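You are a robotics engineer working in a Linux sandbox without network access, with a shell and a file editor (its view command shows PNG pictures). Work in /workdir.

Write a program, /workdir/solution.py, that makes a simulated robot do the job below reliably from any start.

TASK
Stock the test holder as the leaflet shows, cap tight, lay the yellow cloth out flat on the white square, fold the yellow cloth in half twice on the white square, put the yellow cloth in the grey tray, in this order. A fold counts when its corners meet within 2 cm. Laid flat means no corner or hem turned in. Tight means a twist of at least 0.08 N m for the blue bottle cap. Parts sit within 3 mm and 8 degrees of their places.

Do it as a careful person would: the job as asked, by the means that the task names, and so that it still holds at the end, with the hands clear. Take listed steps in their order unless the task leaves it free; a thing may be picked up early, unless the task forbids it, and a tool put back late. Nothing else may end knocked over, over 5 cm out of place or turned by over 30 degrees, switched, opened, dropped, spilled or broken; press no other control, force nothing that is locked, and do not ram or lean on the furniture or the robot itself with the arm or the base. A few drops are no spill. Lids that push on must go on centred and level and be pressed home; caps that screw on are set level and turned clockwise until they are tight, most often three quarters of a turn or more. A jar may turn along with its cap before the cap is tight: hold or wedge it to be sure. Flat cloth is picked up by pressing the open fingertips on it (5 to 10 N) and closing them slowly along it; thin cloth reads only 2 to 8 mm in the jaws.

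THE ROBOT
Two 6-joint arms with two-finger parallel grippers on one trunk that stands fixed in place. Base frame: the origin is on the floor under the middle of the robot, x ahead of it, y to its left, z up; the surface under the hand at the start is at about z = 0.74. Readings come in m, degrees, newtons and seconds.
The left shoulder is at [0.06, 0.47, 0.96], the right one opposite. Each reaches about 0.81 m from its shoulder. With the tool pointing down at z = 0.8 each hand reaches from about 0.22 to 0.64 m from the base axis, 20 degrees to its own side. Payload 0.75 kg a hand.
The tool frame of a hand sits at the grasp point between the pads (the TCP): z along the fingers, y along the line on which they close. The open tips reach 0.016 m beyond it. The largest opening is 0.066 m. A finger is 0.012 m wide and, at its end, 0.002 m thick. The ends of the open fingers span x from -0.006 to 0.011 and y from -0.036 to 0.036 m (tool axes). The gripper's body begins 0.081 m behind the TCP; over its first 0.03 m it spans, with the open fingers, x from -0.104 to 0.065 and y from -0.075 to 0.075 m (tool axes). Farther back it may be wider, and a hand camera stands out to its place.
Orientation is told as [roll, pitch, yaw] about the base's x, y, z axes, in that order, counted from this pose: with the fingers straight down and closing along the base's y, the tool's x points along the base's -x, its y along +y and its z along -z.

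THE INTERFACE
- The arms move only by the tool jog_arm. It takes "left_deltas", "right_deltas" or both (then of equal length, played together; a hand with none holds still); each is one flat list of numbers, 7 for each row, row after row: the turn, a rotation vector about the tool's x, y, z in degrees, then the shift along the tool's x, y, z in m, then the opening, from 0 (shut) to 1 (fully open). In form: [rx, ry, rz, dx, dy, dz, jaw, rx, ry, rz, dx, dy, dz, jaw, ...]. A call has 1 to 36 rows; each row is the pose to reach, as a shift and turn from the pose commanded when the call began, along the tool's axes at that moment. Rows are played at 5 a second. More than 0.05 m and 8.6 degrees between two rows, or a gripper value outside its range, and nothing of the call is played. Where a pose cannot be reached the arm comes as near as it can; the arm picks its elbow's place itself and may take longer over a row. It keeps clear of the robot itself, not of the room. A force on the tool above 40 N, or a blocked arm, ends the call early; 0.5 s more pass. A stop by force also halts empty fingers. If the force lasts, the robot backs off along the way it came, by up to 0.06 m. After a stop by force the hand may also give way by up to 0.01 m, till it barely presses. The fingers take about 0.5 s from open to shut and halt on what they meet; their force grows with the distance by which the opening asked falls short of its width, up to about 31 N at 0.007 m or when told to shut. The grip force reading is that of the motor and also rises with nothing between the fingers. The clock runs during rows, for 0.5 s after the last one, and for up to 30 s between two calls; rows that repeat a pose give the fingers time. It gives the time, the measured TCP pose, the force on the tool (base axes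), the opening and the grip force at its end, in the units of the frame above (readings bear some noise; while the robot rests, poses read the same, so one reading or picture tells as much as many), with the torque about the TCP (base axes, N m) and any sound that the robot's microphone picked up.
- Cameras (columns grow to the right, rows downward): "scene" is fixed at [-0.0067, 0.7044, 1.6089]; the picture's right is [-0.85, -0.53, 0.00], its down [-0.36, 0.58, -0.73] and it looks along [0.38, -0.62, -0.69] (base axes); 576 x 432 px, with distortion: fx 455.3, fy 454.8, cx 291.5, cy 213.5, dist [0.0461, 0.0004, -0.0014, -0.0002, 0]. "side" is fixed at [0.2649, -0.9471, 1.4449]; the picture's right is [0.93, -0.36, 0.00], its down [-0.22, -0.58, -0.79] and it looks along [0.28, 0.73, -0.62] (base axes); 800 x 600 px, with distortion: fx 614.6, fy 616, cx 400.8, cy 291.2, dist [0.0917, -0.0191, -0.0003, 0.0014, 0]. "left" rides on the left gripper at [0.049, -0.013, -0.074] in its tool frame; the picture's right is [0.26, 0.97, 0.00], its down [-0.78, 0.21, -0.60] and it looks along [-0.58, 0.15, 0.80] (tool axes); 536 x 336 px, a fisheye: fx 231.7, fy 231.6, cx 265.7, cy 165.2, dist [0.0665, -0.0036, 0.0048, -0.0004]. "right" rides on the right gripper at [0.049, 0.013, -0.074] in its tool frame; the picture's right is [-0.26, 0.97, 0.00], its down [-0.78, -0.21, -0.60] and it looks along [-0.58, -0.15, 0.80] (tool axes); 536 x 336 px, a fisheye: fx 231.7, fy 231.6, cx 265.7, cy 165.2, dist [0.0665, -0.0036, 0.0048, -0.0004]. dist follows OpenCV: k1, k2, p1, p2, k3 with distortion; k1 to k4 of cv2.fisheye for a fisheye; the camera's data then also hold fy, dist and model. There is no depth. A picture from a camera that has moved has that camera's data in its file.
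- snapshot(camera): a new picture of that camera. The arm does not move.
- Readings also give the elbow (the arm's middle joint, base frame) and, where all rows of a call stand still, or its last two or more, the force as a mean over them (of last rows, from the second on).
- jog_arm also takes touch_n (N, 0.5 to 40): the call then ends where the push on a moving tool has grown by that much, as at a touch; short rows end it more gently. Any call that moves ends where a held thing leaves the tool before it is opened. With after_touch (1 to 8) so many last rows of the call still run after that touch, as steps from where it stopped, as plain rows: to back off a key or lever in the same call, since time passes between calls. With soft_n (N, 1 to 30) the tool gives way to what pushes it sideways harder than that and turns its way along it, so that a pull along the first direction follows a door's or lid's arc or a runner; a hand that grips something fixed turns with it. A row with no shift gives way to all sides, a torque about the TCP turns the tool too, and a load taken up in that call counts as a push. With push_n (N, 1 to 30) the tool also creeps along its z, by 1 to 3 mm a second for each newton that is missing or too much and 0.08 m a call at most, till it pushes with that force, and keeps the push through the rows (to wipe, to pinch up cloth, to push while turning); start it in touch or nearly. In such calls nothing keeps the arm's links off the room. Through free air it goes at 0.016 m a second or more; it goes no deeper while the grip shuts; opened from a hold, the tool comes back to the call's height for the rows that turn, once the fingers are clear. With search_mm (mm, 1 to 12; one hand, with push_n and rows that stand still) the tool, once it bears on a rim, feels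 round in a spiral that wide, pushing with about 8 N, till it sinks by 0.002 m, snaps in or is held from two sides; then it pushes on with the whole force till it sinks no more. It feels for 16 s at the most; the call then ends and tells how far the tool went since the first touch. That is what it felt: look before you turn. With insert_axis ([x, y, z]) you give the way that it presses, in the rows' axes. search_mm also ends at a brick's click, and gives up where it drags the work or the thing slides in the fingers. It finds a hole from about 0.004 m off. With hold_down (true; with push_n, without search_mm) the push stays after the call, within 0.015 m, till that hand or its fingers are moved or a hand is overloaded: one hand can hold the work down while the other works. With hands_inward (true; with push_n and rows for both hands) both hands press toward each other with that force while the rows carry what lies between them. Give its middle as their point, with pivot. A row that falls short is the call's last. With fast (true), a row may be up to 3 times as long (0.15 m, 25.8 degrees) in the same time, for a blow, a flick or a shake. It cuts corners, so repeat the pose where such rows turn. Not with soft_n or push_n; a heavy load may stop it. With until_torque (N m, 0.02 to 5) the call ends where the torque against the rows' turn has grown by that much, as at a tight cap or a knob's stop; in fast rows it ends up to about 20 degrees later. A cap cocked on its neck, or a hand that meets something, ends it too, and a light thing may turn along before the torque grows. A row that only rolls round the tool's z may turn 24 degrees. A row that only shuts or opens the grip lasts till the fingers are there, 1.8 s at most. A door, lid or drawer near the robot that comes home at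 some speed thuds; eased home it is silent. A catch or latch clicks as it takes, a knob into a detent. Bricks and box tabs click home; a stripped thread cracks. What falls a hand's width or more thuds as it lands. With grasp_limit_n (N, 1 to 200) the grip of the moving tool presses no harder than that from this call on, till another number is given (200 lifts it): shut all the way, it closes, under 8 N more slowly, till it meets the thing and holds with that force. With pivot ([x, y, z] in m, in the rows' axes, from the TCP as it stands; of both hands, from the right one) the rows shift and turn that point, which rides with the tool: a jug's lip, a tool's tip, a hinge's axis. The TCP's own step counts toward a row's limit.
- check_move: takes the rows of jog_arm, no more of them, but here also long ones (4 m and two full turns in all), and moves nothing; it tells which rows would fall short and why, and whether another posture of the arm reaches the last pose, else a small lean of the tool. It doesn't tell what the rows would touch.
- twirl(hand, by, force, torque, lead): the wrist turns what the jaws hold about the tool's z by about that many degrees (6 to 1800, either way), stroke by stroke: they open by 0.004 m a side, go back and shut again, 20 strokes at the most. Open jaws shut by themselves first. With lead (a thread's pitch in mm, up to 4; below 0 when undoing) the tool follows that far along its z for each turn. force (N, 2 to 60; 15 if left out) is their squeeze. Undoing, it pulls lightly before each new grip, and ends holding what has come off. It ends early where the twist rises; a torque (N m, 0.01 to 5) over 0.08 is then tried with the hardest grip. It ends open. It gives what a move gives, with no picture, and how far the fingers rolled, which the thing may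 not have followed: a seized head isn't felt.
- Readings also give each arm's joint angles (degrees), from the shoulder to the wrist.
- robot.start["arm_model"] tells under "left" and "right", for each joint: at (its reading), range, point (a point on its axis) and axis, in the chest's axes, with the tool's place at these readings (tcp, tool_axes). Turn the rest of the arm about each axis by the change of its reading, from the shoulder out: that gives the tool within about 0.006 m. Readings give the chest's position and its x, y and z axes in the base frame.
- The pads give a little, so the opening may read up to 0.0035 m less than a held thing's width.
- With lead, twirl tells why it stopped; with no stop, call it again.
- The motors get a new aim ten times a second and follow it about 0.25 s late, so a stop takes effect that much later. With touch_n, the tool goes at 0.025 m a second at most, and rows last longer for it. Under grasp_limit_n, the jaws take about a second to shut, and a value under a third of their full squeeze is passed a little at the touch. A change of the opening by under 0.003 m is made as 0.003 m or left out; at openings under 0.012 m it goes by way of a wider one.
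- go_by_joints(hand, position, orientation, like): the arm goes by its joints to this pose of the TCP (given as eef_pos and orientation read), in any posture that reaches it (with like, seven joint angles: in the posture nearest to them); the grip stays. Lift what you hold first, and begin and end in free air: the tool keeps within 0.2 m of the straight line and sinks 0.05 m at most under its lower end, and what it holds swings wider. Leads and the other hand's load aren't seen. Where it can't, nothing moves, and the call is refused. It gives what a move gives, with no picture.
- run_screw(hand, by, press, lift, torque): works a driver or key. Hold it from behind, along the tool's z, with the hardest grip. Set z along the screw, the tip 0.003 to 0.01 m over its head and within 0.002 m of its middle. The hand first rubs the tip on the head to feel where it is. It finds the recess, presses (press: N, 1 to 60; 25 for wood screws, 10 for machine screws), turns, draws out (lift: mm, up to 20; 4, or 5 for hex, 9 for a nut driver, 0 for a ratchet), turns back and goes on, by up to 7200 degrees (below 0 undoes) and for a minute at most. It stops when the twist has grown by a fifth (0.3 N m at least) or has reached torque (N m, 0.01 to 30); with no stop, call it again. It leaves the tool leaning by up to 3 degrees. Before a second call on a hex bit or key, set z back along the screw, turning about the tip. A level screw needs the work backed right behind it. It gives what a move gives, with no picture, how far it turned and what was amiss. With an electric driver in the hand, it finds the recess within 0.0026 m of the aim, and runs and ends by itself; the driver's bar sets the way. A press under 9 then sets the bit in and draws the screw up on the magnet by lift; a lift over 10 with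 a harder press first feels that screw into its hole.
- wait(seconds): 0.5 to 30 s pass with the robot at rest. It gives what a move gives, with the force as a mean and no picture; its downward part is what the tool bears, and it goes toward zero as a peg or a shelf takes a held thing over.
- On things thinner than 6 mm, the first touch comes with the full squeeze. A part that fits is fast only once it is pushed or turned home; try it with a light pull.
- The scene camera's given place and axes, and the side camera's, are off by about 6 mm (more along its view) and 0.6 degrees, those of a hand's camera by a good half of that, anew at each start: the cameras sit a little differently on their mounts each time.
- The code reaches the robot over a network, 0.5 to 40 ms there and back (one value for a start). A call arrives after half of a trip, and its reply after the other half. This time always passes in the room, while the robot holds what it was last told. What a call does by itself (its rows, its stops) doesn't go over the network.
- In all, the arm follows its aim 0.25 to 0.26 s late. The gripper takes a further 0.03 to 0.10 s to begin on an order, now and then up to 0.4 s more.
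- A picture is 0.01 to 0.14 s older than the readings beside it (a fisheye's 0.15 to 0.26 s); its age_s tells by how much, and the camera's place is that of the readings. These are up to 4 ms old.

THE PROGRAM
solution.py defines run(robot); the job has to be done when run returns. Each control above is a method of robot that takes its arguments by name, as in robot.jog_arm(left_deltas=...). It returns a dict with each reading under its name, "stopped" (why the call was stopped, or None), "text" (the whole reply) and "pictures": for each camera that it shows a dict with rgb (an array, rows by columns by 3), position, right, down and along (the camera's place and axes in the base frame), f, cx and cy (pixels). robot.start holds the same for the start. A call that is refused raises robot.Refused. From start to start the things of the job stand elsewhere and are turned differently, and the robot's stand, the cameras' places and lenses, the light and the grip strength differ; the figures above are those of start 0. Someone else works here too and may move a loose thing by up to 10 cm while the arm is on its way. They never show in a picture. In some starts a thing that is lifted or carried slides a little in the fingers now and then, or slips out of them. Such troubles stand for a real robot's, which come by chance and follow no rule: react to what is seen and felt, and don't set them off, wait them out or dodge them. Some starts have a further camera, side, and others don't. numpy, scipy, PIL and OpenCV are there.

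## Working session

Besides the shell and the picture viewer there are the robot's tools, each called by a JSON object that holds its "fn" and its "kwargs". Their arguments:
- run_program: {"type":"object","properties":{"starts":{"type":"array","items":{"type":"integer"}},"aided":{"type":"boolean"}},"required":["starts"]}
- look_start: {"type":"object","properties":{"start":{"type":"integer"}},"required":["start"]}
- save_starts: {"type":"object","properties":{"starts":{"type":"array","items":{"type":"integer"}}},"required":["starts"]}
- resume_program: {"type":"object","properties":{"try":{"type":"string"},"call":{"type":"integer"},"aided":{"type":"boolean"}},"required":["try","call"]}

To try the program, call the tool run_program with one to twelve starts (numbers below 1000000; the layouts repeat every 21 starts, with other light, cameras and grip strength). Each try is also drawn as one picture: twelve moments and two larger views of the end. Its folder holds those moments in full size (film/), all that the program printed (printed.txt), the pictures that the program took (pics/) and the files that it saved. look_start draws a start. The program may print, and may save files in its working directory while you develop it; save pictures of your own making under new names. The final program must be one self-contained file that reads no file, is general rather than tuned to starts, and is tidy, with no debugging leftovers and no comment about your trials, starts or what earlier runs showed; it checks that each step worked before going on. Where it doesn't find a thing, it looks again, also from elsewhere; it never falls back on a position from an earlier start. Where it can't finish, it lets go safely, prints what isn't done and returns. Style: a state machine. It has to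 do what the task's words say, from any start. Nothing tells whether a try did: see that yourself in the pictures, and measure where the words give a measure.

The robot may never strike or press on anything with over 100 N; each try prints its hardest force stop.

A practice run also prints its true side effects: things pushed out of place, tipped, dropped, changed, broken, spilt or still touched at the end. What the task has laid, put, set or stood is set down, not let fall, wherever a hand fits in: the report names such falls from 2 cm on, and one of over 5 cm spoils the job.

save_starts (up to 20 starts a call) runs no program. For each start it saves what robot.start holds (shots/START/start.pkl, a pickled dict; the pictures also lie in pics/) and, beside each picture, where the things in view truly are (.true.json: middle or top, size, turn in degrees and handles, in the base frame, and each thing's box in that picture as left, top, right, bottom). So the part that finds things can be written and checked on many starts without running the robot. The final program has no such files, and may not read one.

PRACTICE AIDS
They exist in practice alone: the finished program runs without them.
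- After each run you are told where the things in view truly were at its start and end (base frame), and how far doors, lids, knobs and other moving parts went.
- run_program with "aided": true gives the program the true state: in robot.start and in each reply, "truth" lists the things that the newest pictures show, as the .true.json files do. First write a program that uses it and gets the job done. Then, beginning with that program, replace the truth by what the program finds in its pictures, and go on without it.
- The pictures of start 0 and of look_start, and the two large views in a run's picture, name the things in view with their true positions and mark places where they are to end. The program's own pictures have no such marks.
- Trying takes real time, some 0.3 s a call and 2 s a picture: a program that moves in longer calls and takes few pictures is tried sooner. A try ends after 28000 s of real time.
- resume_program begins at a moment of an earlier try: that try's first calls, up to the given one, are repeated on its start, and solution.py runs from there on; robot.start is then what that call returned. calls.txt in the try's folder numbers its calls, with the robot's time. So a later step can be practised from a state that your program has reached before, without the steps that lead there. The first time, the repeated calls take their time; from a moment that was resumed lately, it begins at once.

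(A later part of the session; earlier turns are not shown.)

```bash
cd /workdir && cat src/c_views.py src/d_shapes.py
```

```text
# ---------------------------------------------------------------- cameras and their calibration

def picture_axes(picture):
    return nearest_rotation(np.stack([picture["right"], picture["down"], picture["along"]], 1))


class Estimate:
    """Named groups of unknowns with one joint covariance."""

    def __init__(self):
        self.x, self.cov, self.slots = np.zeros(0), np.zeros((0, 0)), {}

    def add(self, name, values, sigmas):
        if name not in self.slots:
            self.slots[name] = np.arange(len(values)) + len(self.x)
            self.x, self.cov = np.r_[self.x, values], np.pad(self.cov, (0, len(values)))
        slot = self.slots[name]
        self.x[slot], self.cov[slot], self.cov[:, slot] = values, 0.0, 0.0
        self.cov[slot, slot] = np.square(sigmas)

    def __getitem__(self, name):
        return self.x[self.slots[name]]

    def __contains__(self, name):
        return name in self.slots


class Camera:
    """A hand's camera: its lens, its place on the hand, and what the fingers hide from it."""

    BENCH = np.array([72.0, 128.0, 92.0])

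    def __init__(self, arm, picture, estimate):
        self.arm, self.estimate, self.lens = arm, estimate, Lens(picture)
        p, R = arm.pose
        self.told = R.T @ picture_axes(picture), R.T @ (picture["position"] - p)
        self.gains = np.ones(3)
        rows, columns = picture["rgb"].shape[:2]
        self.size = columns, rows
        estimate.add(arm.hand + " joints", np.zeros(6), np.radians([0.7, 0.7, 0.7, 3.0, 3.0, 3.0]))
        estimate.add(arm.hand + " camera", np.zeros(6), [0.005] * 3 + [0.003] * 3)

    @property
    def mount(self):
        own = self.estimate[self.arm.hand + " camera"]
        return rotation(own[:3]) @ self.told[0], self.told[1] + own[3:]

    def sight_depth(self, opening):
        """For each pixel, how far the camera sees before a finger is in the way."""
        R, t = self.mount
        margin = 0.001 + 1.5 * np.sqrt(np.diag(self.estimate.cov)[self.estimate.slots[self.arm.hand + " camera"][4]])
        u, v = np.meshgrid(np.arange(1, self.size[0], 3), np.arange(1, self.size[1], 3))
        rays = self.lens.directions(np.stack([u, v], -1))
        depth = np.where(rays[..., 2] > 0.42, 9.0, 0.0).astype(np.float32)
        rays = rays @ R.T
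        for reach in np.arange(0.125, 0.012, -0.003):
            depth[(finger_distance(t + rays * reach, opening) < margin) & (depth > 0)] = reach
        depth = cv2.resize(depth, None, fx=3, fy=3, interpolation=cv2.INTER_NEAREST)
        depth = cv2.erode(depth, np.ones((3, 3), np.uint8))[:self.size[1], :self.size[0]]
        depth[:2] = depth[-2:] = depth[:, :2] = depth[:, -2:] = 0
        return depth

    def balance(self, rgb):
        """Colour gains that give the green bench top its usual colour."""
        red, green, blue = np.moveaxis(rgb[::3, ::3].astype(float), -1, 0)
        bench = (green > 1.35 * red) & (green > 1.15 * blue) & (green > 35)
        if bench.sum() > 400:
            self.gains = self.BENCH / np.median(rgb[::3, ::3][bench], axis=0)
        return self.gains.astype(np.float32)


class View:
    """A picture of a hand's camera, and where that camera truly stood according to the estimate."""

    def __init__(self, camera, picture):
        arm = camera.arm
        self.camera, self.lens, self.opening = camera, camera.lens, arm.opening
        self.rgb = np.ascontiguousarray(picture["rgb"])
        self.gains = camera.balance(self.rgb)
        self.slip = np.zeros(6)
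        R = picture_axes(picture) @ camera.told[0].T
        q = arm.chain.posture(picture["position"] - R @ camera.told[1], R)
        self.q = (q + arm.q) / 2 if q is not None and np.abs(q - arm.q).max() < 0.006 else arm.q.copy()
        self.locate()

    def locate(self):
        """Work out the camera's pose and how it depends on the estimate (turn first, then shift)."""
        estimate, arm, mount = self.camera.estimate, self.camera.arm, self.camera.mount
        q = self.q + estimate[arm.hand + " joints"]
        p, axes = arm.chain.pose(q)
        R, t = axes @ mount[0], p + axes @ mount[1]
        J = arm.chain.jacobian(q, t)[[3, 4, 5, 0, 1, 2]]
        self.gain = np.zeros((6, len(estimate.x)))
        self.gain[:, estimate.slots[arm.hand + " joints"]] = J
        self.gain[:, estimate.slots[arm.hand + " camera"]] = np.kron(np.eye(2), axes)
        self.play = np.diag(np.square([2e-4] * 3 + [1e-4] * 3)) + J @ J.T * np.radians(0.04) ** 2
        self.R, self.t = rotation(self.slip[:3]) @ R, t + self.slip[3:]
        axes = self.R @ mount[0].T
        self.tool = self.t - axes @ mount[1], axes

    def depth(self):
        return self.camera.sight_depth(self.opening)

    @property
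    def clear(self):
        return self.depth > 1

    def pixels(self, X):
        return self.lens.pixels((np.asarray(X) - self.t) @ self.R)

    def sees(self, X, uv=None):
        return sample(self.depth, self.pixels(X) if uv is None else uv) > norm(X - self.t) - 0.002

    def colours(self, uv):
        return sample(self.rgb, uv).astype(np.float32) * self.gains

    def rays(self, uv):
        return self.lens.directions(uv) @ self.R.T


def spot_features(view):
    points, descriptors = cv2.SIFT_create(1200, contrastThreshold=0.012).detectAndCompute(
        cv2.cvtColor(view.rgb, cv2.COLOR_RGB2GRAY), view.clear.astype(np.uint8))
    if len(points) < 3:
        return np.tile(UP, (3, 1)), np.zeros((3, 128), np.float32)
    uv = np.array([point.pt for point in points]) - 0.25
    return view.lens.directions(uv), np.sqrt(descriptors / descriptors.sum(1, keepdims=True))


def pair_features(first, second):
    """Mutually nearest descriptors of two pictures, and how clearly each pair stands out."""
    likeness = first[1] @ second[1].T
    rows, best = np.arange(len(likeness)), likeness.argmax(1)
    mutual = likeness.argmax(0)[best] == rows
    top = likeness[rows, best]
    likeness[rows, best] = -1
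    ratio = np.sqrt(np.maximum(1 - top, 0) / np.maximum(1 - likeness.max(1), 1e-6))
    keep = mutual & (ratio < 0.9)
    return rows[keep], best[keep], ratio[keep]


def chain_features(views, features, pairs, slack, clearness):
    """Join the pairs that agree with the cameras' poses into tracks: (track, view, direction) for each sighting."""
    first = np.cumsum([0] + [len(f[0]) for f in features])
    links = [np.zeros((0, 2), int)]
    for (i, j), (a, b, ratio) in pairs.items():
        ray_a, ray_b = features[i][0][a], features[j][0][b]
        plane = unit(np.cross(views[j].t - views[i].t, ray_a @ views[i].R.T))
        good = (ratio < clearness) & (np.abs(np.sum(plane * (ray_b @ views[j].R.T), 1)) < slack)
        good &= (ray_a[:, 2] > 0.3) & (ray_b[:, 2] > 0.3)
        if slack > 0.02 and good.sum() >= 10:
            _, agree = cv2.findEssentialMat(ray_a[good, :2] / ray_a[good, 2:], ray_b[good, :2] / ray_b[good, 2:],
                                            np.eye(3), cv2.RANSAC, 0.99, 0.004, 300)
            good[good] = False if agree is None else agree[:, 0] > 0
        if good.sum() >= (10 if slack > 0.02 else 4):
            links.append(np.stack([first[i] + a[good], first[j] + b[good]], 1))
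    links = np.vstack(links)
    graph = sparse.coo_matrix((np.ones(len(links)), links.T), shape=(first[-1],) * 2)
    track = sparse.csgraph.connected_components(graph, directed=False)[1]
    view = np.repeat(np.arange(len(views)), np.diff(first))
    seen = np.zeros((track.max() + 1, len(views)), int)
    np.add.at(seen, (track, view), 1)
    keep = ((seen.max(1) == 1) & (seen.sum(1) >= 2))[track]
    return np.unique(track[keep], return_inverse=True)[1], view[keep], np.vstack([f[0] for f in features])[keep]


def adjust_bundle(estimate, prior, views, track, seen_by, directions, tolerance):
    """Fit the estimate to tracks of features. Returns how many sightings agree in each view."""
    def sightings():
        R, t = np.array([v.R for v in views]), np.array([v.t for v in views])
        return np.einsum("nij,nj->ni", R[seen_by], directions), t[seen_by]

    def per_track(values):
        total = np.zeros((track.max() + 1,) + values.shape[1:])
        np.add.at(total, track, values)
        return total

    if len(track) < 50:
        return np.zeros(len(views), int)
    rays, origins = sightings()
    across = np.eye(3) - rays[:, :, None] * rays[:, None, :]
    A = per_track(across) + 1e-9 * np.eye(3)
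    points = np.linalg.solve(A, per_track(across @ origins[:, :, None]))[..., 0]
    usable = (np.linalg.eigvalsh(A)[:, 0] > 0.01) & (np.abs(points - [0.65, 0.0, 0.88]) < [0.45, 1.1, 0.22]).all(1)
    keep = usable[track]
    if keep.sum() < 50:
        return np.zeros(len(views), int)
    track, seen_by, directions = np.unique(track[keep], return_inverse=True)[1], seen_by[keep], directions[keep]
    points, count, n = points[usable], len(views), len(estimate.x)
    focal, information = views[0].lens.focal[0], np.linalg.inv(prior[1])
    for step in range(16):
        rays, origins = sightings()
        distance = norm(points[track] - origins)[:, None]
        u = (points[track] - origins) / distance
        miss = (u - rays) * focal
        weight = 1 / (1 + (norm(miss) / max(0.5, tolerance * 0.7 ** step)) ** 2) / 0.45 ** 2
        by_point = (np.eye(3) - u[:, :, None] * u[:, None, :]) / distance[:, :, None] * focal
        by_pose = np.concatenate([skew(rays) * focal, -by_point], 2)
        point_t, pose_t = (J.transpose(0, 2, 1) * weight[:, None, None] for J in (by_point, by_pose))
        V = np.linalg.inv(per_track(point_t @ by_point) + 100 * np.eye(3))
        pull = per_track(point_t @ miss[:, :, None])
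        W = np.zeros((len(points), count, 6, 3))
        W[track, seen_by] = pose_t @ by_point
        W = W.reshape(len(points), 6 * count, 3)
        WV = (W @ V).transpose(1, 0, 2).reshape(6 * count, -1)
        S, g = -WV @ W.transpose(1, 0, 2).reshape(6 * count, -1).T, -WV @ pull.ravel()
        P, b = np.zeros((n + 6 * count,) * 2), np.zeros(n + 6 * count)
        P[:n, :n], b[:n] = information, information @ (estimate.x - prior[0])
        for k, view in enumerate(views):
            mine, block, own = seen_by == k, slice(6 * k, 6 * k + 6), slice(n + 6 * k, n + 6 * k + 6)
            S[block, block] += (pose_t[mine] @ by_pose[mine]).sum(0)
            g[block] += (pose_t[mine] @ miss[mine, :, None]).sum(0)[:, 0]
            P[own, own] = np.linalg.inv(view.play)
            b[own] = P[own, own] @ view.slip
        M = np.hstack([np.vstack([v.gain for v in views]), np.eye(6 * count)])
        covariance = np.linalg.inv(M.T @ S @ M + P)
        change = -covariance @ (M.T @ g + b)
        points = points - (V @ (pull + W.transpose(0, 2, 1) @ (M @ change)[:, None]))[..., 0]
        estimate.x, estimate.cov = estimate.x + change[:n], covariance[:n, :n]
        for k, view in enumerate(views):
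            view.slip = view.slip + change[n + 6 * k:n + 6 * k + 6]
            view.locate()
    return np.bincount(seen_by[norm(miss) < 1.0], minlength=count)


def calibrate(estimate, views):
    """Find the joint offsets and camera mounts from what the hand cameras' pictures have in common."""
    prior = estimate.x.copy(), estimate.cov.copy()
    features = [spot_features(view) for view in views]
    pairs = {(i, j): pair_features(features[i], features[j])
             for i, j in itertools.combinations(range(len(views)), 2) if norm(views[i].t - views[j].t) < 0.5}
    for slack, clearness, tolerance in ((0.2, 0.8, 20.0), (0.012, 0.85, 3.0), (0.005, 0.9, 1.0)):
        agreeing = adjust_bundle(estimate, prior, views, *chain_features(views, features, pairs, slack, clearness), tolerance)
    return agreeing



# ---------------------------------------------------------------- colours and shapes

def likeness(colour, rgb):
    """How much balanced colours look like a named one, from 0 to 1."""
    red, green, blue = np.moveaxis(np.log(rgb + 8), -1, 0)
    r, b, light = red - green, blue - green, green - np.log(136.0)
    neutral = lambda: ramp(r, -0.42, -0.25) * ramp(r, 0.4, 0.25) * ramp(b, -0.42, -0.28) * ramp(b, 0.35, 0.2)
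    return {
        "bench": lambda: ramp(r, -0.22, -0.36) * ramp(b, 0.0, -0.12) * ramp(b, -0.62, -0.48) * ramp(light, -1.2, -0.9),
        "green": lambda: ramp(r, -0.5, -0.75) * ramp(b, -0.2, -0.4),
        "yellow": lambda: ramp(r, -0.45, -0.25) * ramp(r, 0.5, 0.35) * ramp(b - r, -0.1, -0.3),
        "orange": lambda: ramp(r, 0.2, 0.4),
        "blue": lambda: ramp(b, 0.1, 0.3) * ramp(r, -0.1, -0.3),
        "white": lambda: neutral() * ramp(light, -0.9, -0.5),
        "black": lambda: ramp(r, -0.4, -0.25) * ramp(b, 0.35, 0.2) * ramp(light, -0.6, -0.9),
        "glass": lambda: ramp(b, -0.2, -0.08) * ramp(b, 0.35, 0.2) * ramp(light, -0.7, -0.4),
    }[colour]()


class Shape:
    """A turned shape. Each node of its outline, from the foot's middle round to the top's middle,
    is a height and a radius in mm and the colour from there to the next node."""

    def __init__(self, name, nodes):
        self.name = name
        self.heights, self.radii = 0.001 * np.array([node[:2] for node in nodes], float).T
        self.colours = [node[2] for node in nodes[:-1]]
        self.length, self.radius = self.heights.max(), self.radii.max()
        bends = np.abs(np.diff(np.arctan2(np.diff(self.heights), np.diff(self.radii))))
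        self.rings = [k + 1 for k, bend in enumerate(bends) if bend > 0.6 or self.colours[k] != self.colours[k + 1]]

    def radius_at(self, height):
        return np.interp(height, np.maximum.accumulate(self.heights[1:-1]), self.radii[1:-1])

    def stretches(self):
        nodes = np.stack([self.heights, self.radii], 1)
        return zip(nodes, nodes[1:], self.colours)

    def skin(self):
        """Points on the surface, their normals and their colours."""
        points, normals, colours = [], [], []
        for (h0, r0), (h1, r1), colour in self.stretches():
            span = np.hypot(h1 - h0, r1 - r0)
            count = int(np.ceil(span / 0.012)) if colour and span > 0.004 else 0
            for s in (np.arange(count) + 0.5) / max(count, 1):
                points.append(circle(8) * (r0 + (r1 - r0) * s) + UP * (h0 + (h1 - h0) * s))
                normals.append((circle(8) * (h1 - h0) - UP * (r1 - r0)) / span)
                colours += [colour] * 8
        return np.vstack(points), np.vstack(normals), np.array(colours)


class Body:
    """A turned shape somewhere in the room."""

    def __init__(self, shape, foot, axis=UP):
        self.shape, self.foot, self.axis = shape, np.array(foot, float), unit(axis)

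    def at(self, height):
        return self.foot + self.axis * height

    @property
    def middle(self):
        return self.at(self.shape.length / 2)

    def moved(self, p, R):
        return Body(self.shape, p + R @ self.foot, R @ self.axis)

    def seen_from(self, p, R):
        return self.moved(-R.T @ p, R.T)

    def distance(self, X):
        """Roughly how far points lie outside the body; below 0 inside."""
        height = (X - self.foot) @ self.axis
        out = norm(X - self.foot - height[..., None] * self.axis) - self.shape.radius_at(height)
        beyond = np.maximum(-height, height - self.shape.length)
        return np.minimum(np.maximum(out, beyond), 0) + np.hypot(np.maximum(out, 0), np.maximum(beyond, 0))

    def edges(self, eye):
        """Points on the lines that the body shows from there, and the lines' directions."""
        shape, frame = self.shape, frame_around(self.axis)
        x, y, level = (eye - self.foot) @ frame
        points, tangents = [], []
        for h, r in zip(shape.heights[shape.rings], shape.radii[shape.rings]):
            ring = circle(int(8 + r * 1500))
            points.append(ring * r + UP * h)
            tangents.append(np.cross(UP, ring))
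        for (h0, r0), (h1, r1), _ in shape.stretches():
            cosine = (r0 + (r1 - r0) / (h1 - h0) * (level - h0)) / np.hypot(x, y) if h1 - h0 > 0.003 else 1
            count = int((h1 - h0) / 0.002)
            for angle in np.arccos(cosine) * np.array([-1, 1]) if abs(cosine) < 0.95 else []:
                out = toward(np.degrees(np.arctan2(y, x) + angle))
                line = out * (r1 - r0) + UP * (h1 - h0)
                points.append(out * r0 + UP * h0 + np.outer((np.arange(count) + 0.5) / count, line))
                tangents.append(np.tile(unit(line), (count, 1)))
        return self.foot + np.vstack(points) @ frame.T, np.vstack(tangents) @ frame.T


def in_sight(view, points, bodies):
    """Which points neither a finger nor one of some bodies hides."""
    seen = view.sees(points)
    steps = np.r_[0.001:0.01:0.002, 0.01:0.12:0.004]
    along = points[:, None] + unit(view.t - points)[:, None] * steps[:, None]
    for body in bodies:
        if norm(body.middle - points).min() < 0.15:
            seen &= body.distance(along).min(1) > -0.0003
    return seen


def find_lines(view, points, tangents, reach, width=None):
    """Look across lines of a model for edges in the picture, or for bright stripes of a given width.
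    Gives where they were found, the direction across, and how clear each is."""
    uv = view.pixels(points)
    along = unit(view.pixels(points + 1e-4 * tangents) - uv)
    across = np.stack([-along[:, 1], along[:, 0]], 1)
    offsets = np.linspace(-reach, reach, 2 * int(np.ceil(reach / 0.5)) + 1)
    spots = uv[:, None] + across[:, None] * offsets[:, None]

    def colour(shift):
        return sum(view.colours(spots + (across * np.reshape(shift, (-1, 1)) + along * k)[:, None]) for k in (-1, 0, 1)) / 3

    if width is None:
        half = max(0.9, reach / 5)
        strength = norm(colour(half) - colour(-half))
    else:
        shifted = view.pixels(points + width * np.cross(UP, tangents))
        half = np.maximum(0.8 * np.abs(np.sum((shifted - uv) * across, 1)), 1.3)
        first, second, middle = (colour(k * half)[..., 0] for k in (-1, 1, 0))
        third = (colour(0.3 * half)[..., 0] + colour(-0.3 * half)[..., 0] + middle) / 3
        strength = 2 * np.sqrt(np.maximum(third - first, 0) * np.maximum(third - second, 0))
    peak = (strength[:, 1:-1] >= strength[:, :-2]) & (strength[:, 1:-1] > strength[:, 2:])
    best = 1 + np.argmax(peak * strength[:, 1:-1] * np.exp(-(offsets[1:-1] / reach) ** 2), 1)
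    before, top, after = (strength[np.arange(len(uv)), best + k] for k in (-1, 0, 1))
    offset = offsets[best] + (offsets[1] - offsets[0]) * np.clip((after - before) / (2 * (2 * top - before - after) + 1e-6), -0.5, 0.5)
    return uv + across * offset[:, None], across, peak.any(1) * ramp(top, 5, 30)


def fit_motion(views, lines, centre, freedoms, reaches=(0.006, 0.003, 0.0015, 0.001)):
    """The small motion about a centre that lays a model's lines on those in the pictures.
    `lines(view, p, R)` gives groups of points, tangents and stripe width for the model so moved, and each row
    of `freedoms` is a likely turn and shift. Gives the motion and the share of the lines that were met."""
    freedoms, amounts = np.array(freedoms, float), np.zeros(len(freedoms))
    p, R, met = np.zeros(3), np.eye(3), 0.0
    for reach in reaches:
        rows = [np.zeros((0, len(freedoms) + 3))]
        for view in views:
            scale = view.lens.focal[0] / norm(centre - view.t)
            for points, tangents, width in lines(view, p, R):
                if len(points):
                    found, across, clear = find_lines(view, points, tangents, max(reach * scale, 1.6), width)
                    uv = view.pixels(points)
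                    moves = np.cross(freedoms[:, None, :3], points - centre) + freedoms[:, None, 3:]
                    slopes = np.sum((view.pixels(points + 0.01 * moves) - uv) * across, -1).T / 0.01
                    miss = np.sum((found - uv) * across, 1) + slopes @ amounts
                    rows.append(np.column_stack([slopes, miss, clear, np.full(len(uv), max(reach * scale / 3, 0.6))]))
        rows = np.vstack(rows)
        slopes, (miss, clear, spread) = rows[:, :-3], rows[:, -3:].T
        for _ in range(5):
            weight = clear / (1 + ((miss - slopes @ amounts) / spread) ** 2) / (2 * spread) ** 2
            amounts = np.linalg.solve(slopes.T * weight @ slopes + np.eye(len(freedoms)), slopes.T * weight @ miss)
        R = rotation(amounts @ freedoms[:, :3])
        p = centre + amounts @ freedoms[:, 3:] - R @ centre
        met = np.sum((clear > 0.1) & (np.abs(miss - slopes @ amounts) < 1.0)) / (len(miss) + 10)
    return p, R, met


def shifts(*vectors):
    return [np.r_[0.0, 0.0, 0.0, vector] for vector in vectors]


def turns(*vectors):
    return [np.r_[np.radians(vector), 0.0, 0.0, 0.0] for vector in vectors]


def fit_body(views, body, centre, freedoms, others=(), **options):
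    """A body moved to where its edges lie in the pictures, and how well they agree."""
    def lines(view, p, R):
        moved = body.moved(p, R)
        points, tangents = moved.edges(view.t)
        seen = in_sight(view, points, [moved, *others])
        return [(points[seen], tangents[seen], None)]

    p, R, met = fit_motion(views, lines, centre, freedoms, **options)
    return body.moved(p, R), met


BOTTLE = Shape("bottle", [(0, 0, "white"), (0, 17, "white"), (22.5, 17, "blue"), (44.5, 17, "white"), (50.5, 17, "white"),
                          (59.5, 8.5, "white"), (70, 8.3, "white"), (70, 0)])
CAP = Shape("cap", [(0, 0, None), (0, 9.5, "blue"), (0, 12.4, "blue"), (14.7, 12.4, "blue"), (14.7, 0)])
LOUPE = Shape("loupe", [(0, 0, None), (0, 13.8, "black"), (14, 13.8, "black"), (23, 11, "black"), (29.4, 11.2, None),
                        (29.4, 8.8, "glass"), (29.4, 0)])
BRUSH = Shape("brush", [(0, 0, "orange"), (0, 4.8, "orange"), (70, 4.8, "white"), (82, 4, "black"), (96, 4.8, "black"), (96, 0)])
CELL = Shape("cell", [(0, 0, None), (0, 7, "green"), (35, 7, "yellow"), (49, 7, "yellow"), (49, 0)])
```

```bash
cd /workdir && cat src/e_scene.py src/f_room.py
```

```text
# ---------------------------------------------------------------- finding things on the bench

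class Grid:
    """A patch of the bench, seen from above, in square cells."""

    def __init__(self, low, high, cell):
        self.low, self.cell = np.array(low[:2], float), cell
        self.xy = np.stack(np.meshgrid(*(np.arange(low[k], high[k], cell) for k in (0, 1))), -1)
        self.shape = self.xy.shape[:2]

    def read(self, values, X):
        return sample(values.astype(np.float32), (np.asarray(X)[..., :2] - self.low) / self.cell)

    def look(self, view, z):
        """Which cells, raised to a height, a view sees, and their colours."""
        X = at_height(self.xy, z).astype(np.float32)
        uv = view.pixels(X)
        seen = view.sees(X, uv)
        return seen, view.colours(uv[seen])

    def vote(self, views, z, *colours):
        """For each colour, the share of the views that show it at each cell; near views count more."""
        total, weights = np.zeros((len(colours),) + self.shape, np.float32), np.zeros(self.shape, np.float32)
        for view in views:
            seen, rgb = self.look(view, z)
            weight = np.minimum(0.3 / norm(at_height(self.xy[seen], z) - view.t), 1.0) ** 3
            weights[seen] += weight
            for layer, colour in zip(total, colours):
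                layer[seen] += weight * likeness(colour, rgb)
        return total / (weights + 0.15)

    def peaks(self, values, least, apart, most):
        tops = (values >= least) & (values == ndimage.maximum_filter(values, int(apart / self.cell) * 2 + 1))
        cells = np.argwhere(tops)[np.argsort(-values[tops])[:most]]
        return [tuple(cell) for cell in cells]

    def match(self, values, pattern, reach, yaws, most):
        """Places and yaws, best first, at which a pattern (a function of its own x and y) suits a map."""
        steps = np.arange(-int(reach / self.cell), int(reach / self.cell) + 1) * self.cell
        around = at_height(np.stack(np.meshgrid(steps, steps), -1), 0.0)
        scores = []
        for yaw in yaws:
            own = around @ about("z", yaw)
            kernel = pattern(np.abs(own[..., 0]), np.abs(own[..., 1])).astype(np.float32)
            kernel /= np.where(kernel > 0, (kernel > 0).sum(), (kernel < 0).sum())
            scores.append(cv2.filter2D(values, -1, kernel, borderType=cv2.BORDER_CONSTANT))
        return [(self.xy[cell], yaws[np.argmax([score[cell] for score in scores])])
                for cell in self.peaks(np.max(scores, 0), 0.25, 0.02, most)]


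BENCH_GRID = Grid([0.24, -0.78], [0.80, 0.52], 0.003)


def nearest_views(views, point, count=7):
    return sorted((view for view in views if view.sees(point)), key=lambda view: norm(view.t - point))[:count]


class Fixture:
    """A flat thing on the bench: its origin at the bench's height, and its axes."""

    def __init__(self, origin, axes):
        self.origin, self.axes = np.array(origin, float), axes

    def moved(self, p, R):
        return type(self)(p + R @ self.origin, R @ self.axes)

    def place(self, own):
        return self.origin + np.asarray(own) @ self.axes.T

    def own(self, X):
        return (X - self.origin) @ self.axes

    def border(self, half_x, half_y, z):
        """Points along the sides of a rectangle round the origin, and the sides' directions."""
        corners = np.array([[-half_x, -half_y, z], [half_x, -half_y, z], [half_x, half_y, z], [-half_x, half_y, z]])
        sides, share = np.roll(corners, -1, 0) - corners, np.linspace(0.08, 0.92, 16)
        points = corners[:, None] + sides[:, None] * share[:, None]
        return self.place(points.reshape(-1, 3)), np.repeat(unit(sides), len(share), 0) @ self.axes.T

    def fit(self, views, freedoms, others=(), **options):
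        p, R, met = fit_motion(views, lambda view, p, R: self.moved(p, R).lines(view, others), self.origin, freedoms, **options)
        return self.moved(p, R), met

    @classmethod
    def find(cls, views, whiteness, z, grid=BENCH_GRID):
        """The best fitting one in some views, or None."""
        freedoms = shifts(*np.diag([0.01, 0.01, 0.005])) + turns(UP * 5)
        found = [cls(at_height(xy, z), about("z", yaw + flip)).fit(nearest_views(views, at_height(xy, z)), freedoms,
                                                                    reaches=(0.01, 0.007, 0.004, 0.002, 0.001))
                 for xy, yaw in grid.match(whiteness, cls.pattern, cls.REACH, cls.YAWS, 3) for flip in cls.FLIPS]
        best, met = max(found, key=lambda pair: pair[1], default=(None, 0.0))
        return best if met > 0.4 else None


class Square(Fixture):
    """The white square of tape."""

    HALF, TAPE = 0.15, 0.01
    REACH, YAWS, FLIPS = 0.24, range(-45, 45, 5), [0]

    @classmethod
    def pattern(cls, x, y):
        off = np.abs(np.maximum(x, y) - cls.HALF)
        return (off < 0.005) * 1.0 - ((off > 0.015) & (off < 0.025))

    def lines(self, view, others):
        points, tangents = self.border(self.HALF, self.HALF, 0.0)
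        seen = view.sees(points)
        return [(points[seen], tangents[seen], self.TAPE)]


class Tray(Fixture):
    """The grey tray."""

    HALF, WALL, HEIGHT, FLOOR = 0.0875, 0.004, 0.022, 0.003
    REACH, YAWS, FLIPS = 0.15, range(-45, 45, 5), [0]

    @classmethod
    def pattern(cls, x, y):
        out = np.maximum(x, y) - cls.HALF
        return (out < 0) * 1.0 - ((out > 0.003) & (out < 0.015))

    def lines(self, view, others):
        points, tangents = self.border(self.HALF - self.WALL / 2, self.HALF - self.WALL / 2, self.HEIGHT)
        seen = view.sees(points)
        return [(points[seen], tangents[seen], self.WALL)]

    def distance(self, X):
        x, y, z = np.moveaxis(self.own(X), -1, 0)
        off = np.abs(np.maximum(np.abs(x), np.abs(y)) - self.HALF + self.WALL / 2) - self.WALL / 2
        return np.maximum(off, z - self.HEIGHT)


class Holder(Fixture):
    """The test holder: a plate with a socket for each part (x, y, the rim's middle radius and height, in mm)."""

    HALF_X, HALF_Y, PLATE, WALL = 0.038, 0.08, 0.006, 0.003
    REACH, YAWS, FLIPS = 0.11, range(-90, 90, 6), [0, 180]
    SOCKETS = [(BOTTLE, 6.7, 52.0, 19.5, 28), (LOUPE, 12.4, 3.8, 16.5, 18), (BRUSH, -23.8, 4.2, 7.5, 34),
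               (CELL, -16.0, -29.9, 9.5, 26), (CELL, 15.9, -46.2, 9.5, 26), (CELL, -16.1, -63.9, 9.5, 26)]
    TUBES = [Shape("socket", [(0, 0, None), (0, r + 1.5, None), (h, r + 1.5, None), (h, 0)]) for *_, r, h in SOCKETS]

    @classmethod
    def pattern(cls, x, y):
        out = np.maximum(x - cls.HALF_X, y - cls.HALF_Y)
        return (out < 0) * 1.0 - ((out > 0.004) & (out < 0.016))

    @property
    def tubes(self):
        return [Body(tube, self.place([x / 1000, y / 1000, 0.0])) for tube, (_, x, y, _, _) in zip(self.TUBES, self.SOCKETS)]

    def seat(self, number):
        """The part of a socket as it sits there."""
        return Body(self.SOCKETS[number][0], self.tubes[number].at(self.PLATE))

    def lines(self, view, others):
        tubes, groups = self.tubes, []
        for tube in tubes:
            ring = circle(int(12 + 2000 * tube.shape.radius))
            points = tube.at(tube.shape.length) + ring * (tube.shape.radius - self.WALL / 2)
            seen = in_sight(view, points, [other for other in tubes if other is not tube] + list(others))
            groups.append((points[seen], np.cross(UP, ring[seen])))
        return [(np.vstack([g[0] for g in groups]), np.vstack([g[1] for g in groups]), self.WALL)]

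    def distance(self, X):
        x, y, z = np.moveaxis(self.own(X), -1, 0)
        return np.maximum.reduce([np.abs(x) - self.HALF_X, np.abs(y) - self.HALF_Y, z - self.PLATE])


def resting(shape, xy, z, axis):
    """A part that stands or lies on a surface, with its middle over a point."""
    lift = shape.length / 2 if abs(axis[2]) > 0.5 else shape.radius
    return Body(shape, at_height(xy, z + lift) - np.asarray(axis) * shape.length / 2, axis)


def colour_fit(views, bodies, floor=None, hiders=()):
    """For several poses of one shape: how well the pictures show its colours there and, given the height
    of the bench, bare bench round it."""
    points, normals, colours = bodies[0].shape.skin()
    frames, feet = np.array([frame_around(body.axis) for body in bodies]), np.array([body.foot for body in bodies])
    points, normals = points @ frames.swapaxes(1, 2) + feet[:, None], normals @ frames.swapaxes(1, 2)
    if floor is not None:
        ends = np.array([[body.at(0.0), body.at(body.shape.length)] for body in bodies])
        ring = circle(12)
        end = ends[np.arange(len(ends))[:, None], np.argmax(ring @ ends.swapaxes(1, 2), 2)]
        points = np.hstack([points, at_height(end + ring * (bodies[0].shape.radius + 0.007), floor)])
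        normals = np.hstack([normals, np.broadcast_to(ring * 0.9 + UP * 0.1, (len(bodies), 12, 3))])
        colours = np.r_[colours, ["bench"] * 12]
    names = sorted(set(colours))
    agree, weights = np.zeros((2, len(names), len(bodies)))
    for view in views:
        uv = view.pixels(points)
        seen = in_sight(view, points.reshape(-1, 3), hiders).reshape(uv.shape[:2]) if hiders else view.sees(points, uv)
        weight = seen * ramp(np.sum(normals * unit(view.t - points), -1), 0.15, 0.8)
        rgb = view.colours(uv)
        for k, name in enumerate(names):
            mine = colours == name
            agree[k] += np.sum(weight[:, mine] * likeness(name, rgb[:, mine]), 1)
            weights[k] += np.sum(weight[:, mine], 1)
    shares = (agree + 0.3) / (weights + 0.5)
    return np.exp(np.log(0.05 + 0.95 * shares).mean(0))


def settle(views, body, others=(), wide=0.004):
    """A resting part fitted to the pictures, and how well its edges agree."""
    freedoms = shifts(*np.diag([wide, wide, 0.0015 if len(views) > 2 else 0.0002])) + turns(UP * 6)
    return fit_body(views, body, body.middle, freedoms, others)


def best_pose(views, shape, xy, colour, bench):
    """The resting pose of a part that best explains a spot of one of its colours, and a score for it."""
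    points, _, colours = shape.skin()
    marks = points[colours == colour, 2] - shape.length / 2
    nudges = 0.004 * np.array(list(itertools.product((-1, 0, 1), (-1, 0, 1), [0])))
    results = [(0.0, None)]
    for axes in ([UP], [-UP], circle(24)):
        poses = [resting(shape, at_height(xy, 0.0) - axis * mark + nudge, bench, axis) for axis in axes
                 for mark in np.linspace(marks.min(), marks.max(), 3) for nudge in (nudges[4:5] if len(axes) > 1 else nudges)]
        scores = colour_fit(views, poses, bench)
        if scores.max() > 0.3:
            best = poses[np.argmax(scores)]
            if len(axes) > 1:
                poses = [resting(shape, best.middle + best.axis * slide + nudge * 0.6, bench, about("z", turn) @ best.axis)
                         for slide in np.linspace(-0.25, 0.25, 9) * shape.length for turn in (-6, 0, 6) for nudge in nudges[::2]]
                best = poses[np.argmax(colour_fit(views, poses, bench))]
            clearest = sorted(views, key=lambda view: -colour_fit([view], [best], bench)[0])[:4]
            body, met = settle(clearest, best)
            results.append((met * colour_fit(clearest, [body], bench)[0], body))
    return max(results, key=lambda pair: pair[0])


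def find_parts(views, bench, taken, grid=BENCH_GRID):
    """All loose parts in some views, standing either way up or lying, outside the cells that other things take."""
    keys = {BOTTLE: ("blue", (0.033, 0.02)), CAP: ("blue", (0.012,)), LOUPE: ("black", (0.012,)),
            BRUSH: ("orange", (0.006,)), CELL: ("yellow", (0.045, 0.008))}
    found = []
    for shape, (colour, heights) in keys.items():
        for height in heights:
            share = grid.vote(views, bench + height, colour)[0]
            size = shape.radius / grid.cell
            blob = cv2.GaussianBlur(share, None, 0.5 * size) - 1.4 * cv2.GaussianBlur(share, None, 3 * size)
            for cell in grid.peaks(blob * ~taken, 0.1, 0.015, 8):
                near = nearest_views(views, at_height(grid.xy[cell], bench + height), 6)
                if len(near) >= 2:
                    found.append(best_pose(near, shape, grid.xy[cell], colour, bench))
    parts = []
    for score, body in sorted(found, key=lambda pair: -pair[0]):
        if score > 0.35 and sum(part.shape is body.shape for part in parts) < (3 if body.shape is CELL else 1):
            if all(part.distance(body.middle) > 0.002 for part in parts):
                parts.append(body)
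    return parts


def skyline(views, bench, grid=BENCH_GRID):
    """How high things may stand in each cell: no view sees bare bench through them."""
    heights, solid = np.zeros(grid.shape), np.ones(grid.shape, bool)
    for height in np.r_[0.004:0.06:0.008, 0.06:0.16:0.016]:
        X = at_height(grid.xy[solid], bench + height)
        through, seen = np.zeros((2, len(X)))
        for view in views:
            uv = view.pixels(X)
            sees = view.sees(X, uv)
            seen += sees
            through += sees * likeness("bench", view.colours(uv))
        solid[solid] = (through < 0.9) & (seen >= 2)
        heights[solid] = height + 0.004
    return heights


# ---------------------------------------------------------------- the workplace

class Workplace:
    """What is known of the bench, and the means to look at it and to get about over it."""

    BENCH_GUESS = 0.74
    # Places to look from: x, y, z, heading, lean and roll of the hand.
    SURVEY = {
        "right": [(0.42, -0.50, 1.02, 0, 0, 0), (0.54, -0.44, 0.93, 5, 0, 50), (0.60, -0.42, 0.98, 5, 10, -40),
                  (0.42, -0.30, 0.95, -20, 25, 0), (0.56, -0.26, 0.94, 25, 0, -70), (0.40, -0.33, 0.96, 65, 25, -20),
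                  (0.34, -0.22, 1.03, 40, 0, -20), (0.56, -0.18, 1.0, 30, 10, 10), (0.54, -0.10, 0.95, 35, 15, 120),
                  (0.45, -0.02, 0.94, 50, 15, -50)],
        "left": [(0.40, 0.38, 1.03, -15, 0, 0), (0.52, 0.30, 0.94, -20, 0, -60), (0.58, 0.22, 1.0, -25, 10, 30),
                 (0.40, 0.24, 0.95, 10, 25, 0), (0.36, 0.16, 1.03, -45, 0, 20), (0.42, 0.26, 0.95, -75, 25, 20),
                 (0.53, 0.10, 0.96, -35, 15, -120), (0.46, 0.03, 0.94, -48, 15, 45), (0.52, 0.08, 1.0, -40, 15, 0)],
    }

    def __init__(self, robot):
        self.robot, self.estimate = robot, Estimate()
        self.arms = [Arm(robot, hand) for hand in HANDS]
        self.cameras = {arm: Camera(arm, robot.start["pictures"][arm.hand], self.estimate) for arm in self.arms}
        self.bench, self.calibrated = self.BENCH_GUESS, False
        self.holder = self.tray = self.square = None
        self.loose, self.seated = [], {}
        self.clutter, self.heap = np.zeros((2,) + BENCH_GRID.shape)

    def look(self, arm):
        arm.pause()
        return View(self.cameras[arm], self.robot.snapshot(camera=arm.hand)["pictures"][arm.hand])

    def bodies(self, without=None):
        known = self.loose + list(self.seated.values()) + (self.holder.tubes if self.holder else [])
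        return [body for body in known if body is not without]

    def room_at(self, X, without=None, cloth=True):
        """How far points lie from everything but the bench top itself."""
        heights = BENCH_GRID.read(np.maximum(self.clutter, self.heap * cloth), X)
        room = np.where(heights > 0.002, X[..., 2] - self.bench - heights, 0.1)
        low, high = X.reshape(-1, 3).min(0) - 0.08, X.reshape(-1, 3).max(0) + 0.08
        near = [body for body in self.bodies(without) if np.all((low < body.middle) & (body.middle < high))]
        for thing in near + [fixture for fixture in (self.holder, self.tray) if fixture]:
            room = np.minimum(room, thing.distance(X))
        return room

    def clearance(self, poses, opening, without=None, held=None, cloth=True):
        """The least room that a hand, with what it holds, has in each of some poses."""
        points, margins = hand_points(opening)
        if held:
            skin = held.shape.skin()[0] @ frame_around(held.axis).T + held.foot
            points, margins = np.vstack([points, skin]), np.r_[margins, np.full(len(skin), 0.004)]
        X = points @ np.array([R.T for _, R in poses]) + np.array([p for p, _ in poses])[:, None]
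        over_bench = np.where(margins > 0, X[..., 2] - self.bench, 0.1)
        return (np.minimum(self.room_at(X, without, cloth), over_bench) - margins).min(1)

    def travel(self, arm, pose, held=None, opening=None, least_rise=0.0):
        """Take a hand to a pose, going over whatever is in the way."""
        here, goal = arm.pose, arm.joints_for(*pose, margin=0.0)
        if goal is None:
            raise Failed(f"the {arm.hand} hand cannot reach {np.round(pose[0], 3)}")
        wide = max(arm.opening, opening or 0.0)
        for level in min(here[0][2], pose[0][2]) + np.arange(0.0, 0.3, 0.02):
            up = self.raised(arm, here, max(level - here[0][2], least_rise))
            down = self.raised(arm, pose, level - pose[0][2])[::-1]
            first, last = ([arm.q] + up)[-1], (down + [goal])[0]
            across = [first + (last - first) * s for s in np.linspace(0, 1, 4 + int(np.abs(last - first).max() / 0.08))]
            room = self.clearance([arm.chain.pose(q + arm.offsets) for q in across], wide, held=held)
            ends = np.minimum(np.arange(len(room)), np.arange(len(room))[::-1])
            if np.all(room > np.minimum(0.005 * (1 + ends), 0.02)):
                break
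        else:
            raise Failed(f"the {arm.hand} hand finds no clear way")
        if arm.astray or not held:
            if up:
                play({arm: arm.commands_for(up)})
            up = []
            if not held and self.swing_is_safe(first, last, arm):
                if opening is not None and abs(opening - arm.opening) > 0.002:
                    arm.grip(opening)
                arm.swing(last)
                first = last
            elif arm.astray:
                arm.swing(arm.q)
        count = arm.rows_needed([arm.chain.pose(last)], 0.035, arm.chain.pose(first))[0]
        count = max(count, int(np.abs(last - first).max() / 0.13))
        path = up + [first + (last - first) * s for s in np.arange(1, count + 1) / count] + down[1:] + [goal]
        if np.abs(np.array(path) - arm.q).max() > 0.02 or opening is not None and abs(opening - arm.opening) > 0.002:
            if not play({arm: arm.commands_for(path)}, opening):
                raise Failed(f"the {arm.hand} arm was stopped on its way: {arm.reply['stopped']}")

    def swing_is_safe(self, first, last, arm):
        return min(arm.chain.pose(q)[0][2] for q in (first, last)) > self.bench + 0.18

    @staticmethod
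    def raised(arm, pose, rise):
        """Motor angles that lift a pose, drawing it in where the reach runs out."""
        path, (p, R) = [], pose
        for _ in range(int(np.ceil(rise / 0.02 - 0.1))):
            p = p + UP * 0.02
            for inward in np.arange(0.0, 0.03, 0.004):
                q = arm.joints_for(p - toward(arm.heading_to(p)) * inward, R, margin=0.0)
                if q is not None:
                    p = p - toward(arm.heading_to(p)) * inward
                    path.append(q)
                    break
        return path

    def park(self, arm):
        side = np.sign(arm.chain.shoulder[1])
        pose = np.array([0.36, 0.52 * side, self.bench + 0.26]), tool_axes(10 * side)
        if norm(arm.pose[0] - pose[0]) > 0.16:
            self.travel(arm, pose, opening=arm.MAX_OPENING)

    def other(self, arm):
        return self.arms[1 - self.arms.index(arm)]

    def look_round(self):
        views = []
        for arm in self.arms:
            self.park(self.other(arm))
            for x, y, z, *angles in self.SURVEY[arm.hand]:
                self.travel(arm, (np.array([x, y, z]), tool_axes(*angles)), opening=arm.MAX_OPENING)
                views.append(self.look(arm))
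        return views

    def survey(self, views):
        """Calibrate the arms, the first time, and find everything on the bench."""
        if not self.calibrated:
            agreeing = calibrate(self.estimate, views)
            if np.median(agreeing) < 15:
                raise Failed("the pictures have too little in common to calibrate the arms")
            for arm in self.arms:
                arm.offsets = self.estimate[arm.hand + " joints"]
            for view in views:
                del view.depth
            self.calibrated = True
        grid = BENCH_GRID
        whiteness = grid.vote(views, self.bench + 0.012, "white")[0]
        self.holder = self.holder or Holder.find(views, whiteness, self.bench)
        self.square = self.square or Square.find(views, grid.vote(views, self.bench, "white")[0], self.bench)
        self.tray = Tray.find(views, whiteness, self.bench)
        if not (self.holder and self.square and self.tray):
            raise Failed("the holder, the square or the tray is not to be seen")
        self.bench = (self.holder.origin[2] + self.square.origin[2]) / 2
        heights, floor = skyline(views, self.bench), at_height(grid.xy, self.bench)
        large = ndimage.binary_opening(heights > 0.01, np.ones((15, 15)))
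        cloth = ndimage.binary_opening(grid.vote(views, self.bench + 0.01, "yellow")[0] > 0.6, np.ones((5, 5)))
        in_holder = self.holder.distance(floor) < 0.004
        in_tray = np.abs(self.tray.own(floor)[..., :2]).max(-1) < Tray.HALF + 0.004
        modelled = ndimage.binary_dilation(in_holder | in_tray | cloth, iterations=6)
        large = ndimage.binary_dilation(large & ~modelled, iterations=2)
        self.loose = find_parts(views, self.bench, large | in_holder)
        self.clutter = ndimage.maximum_filter(heights * large * ~modelled, 3)
        self.heap = heights * ndimage.binary_dilation(cloth, iterations=1)
```

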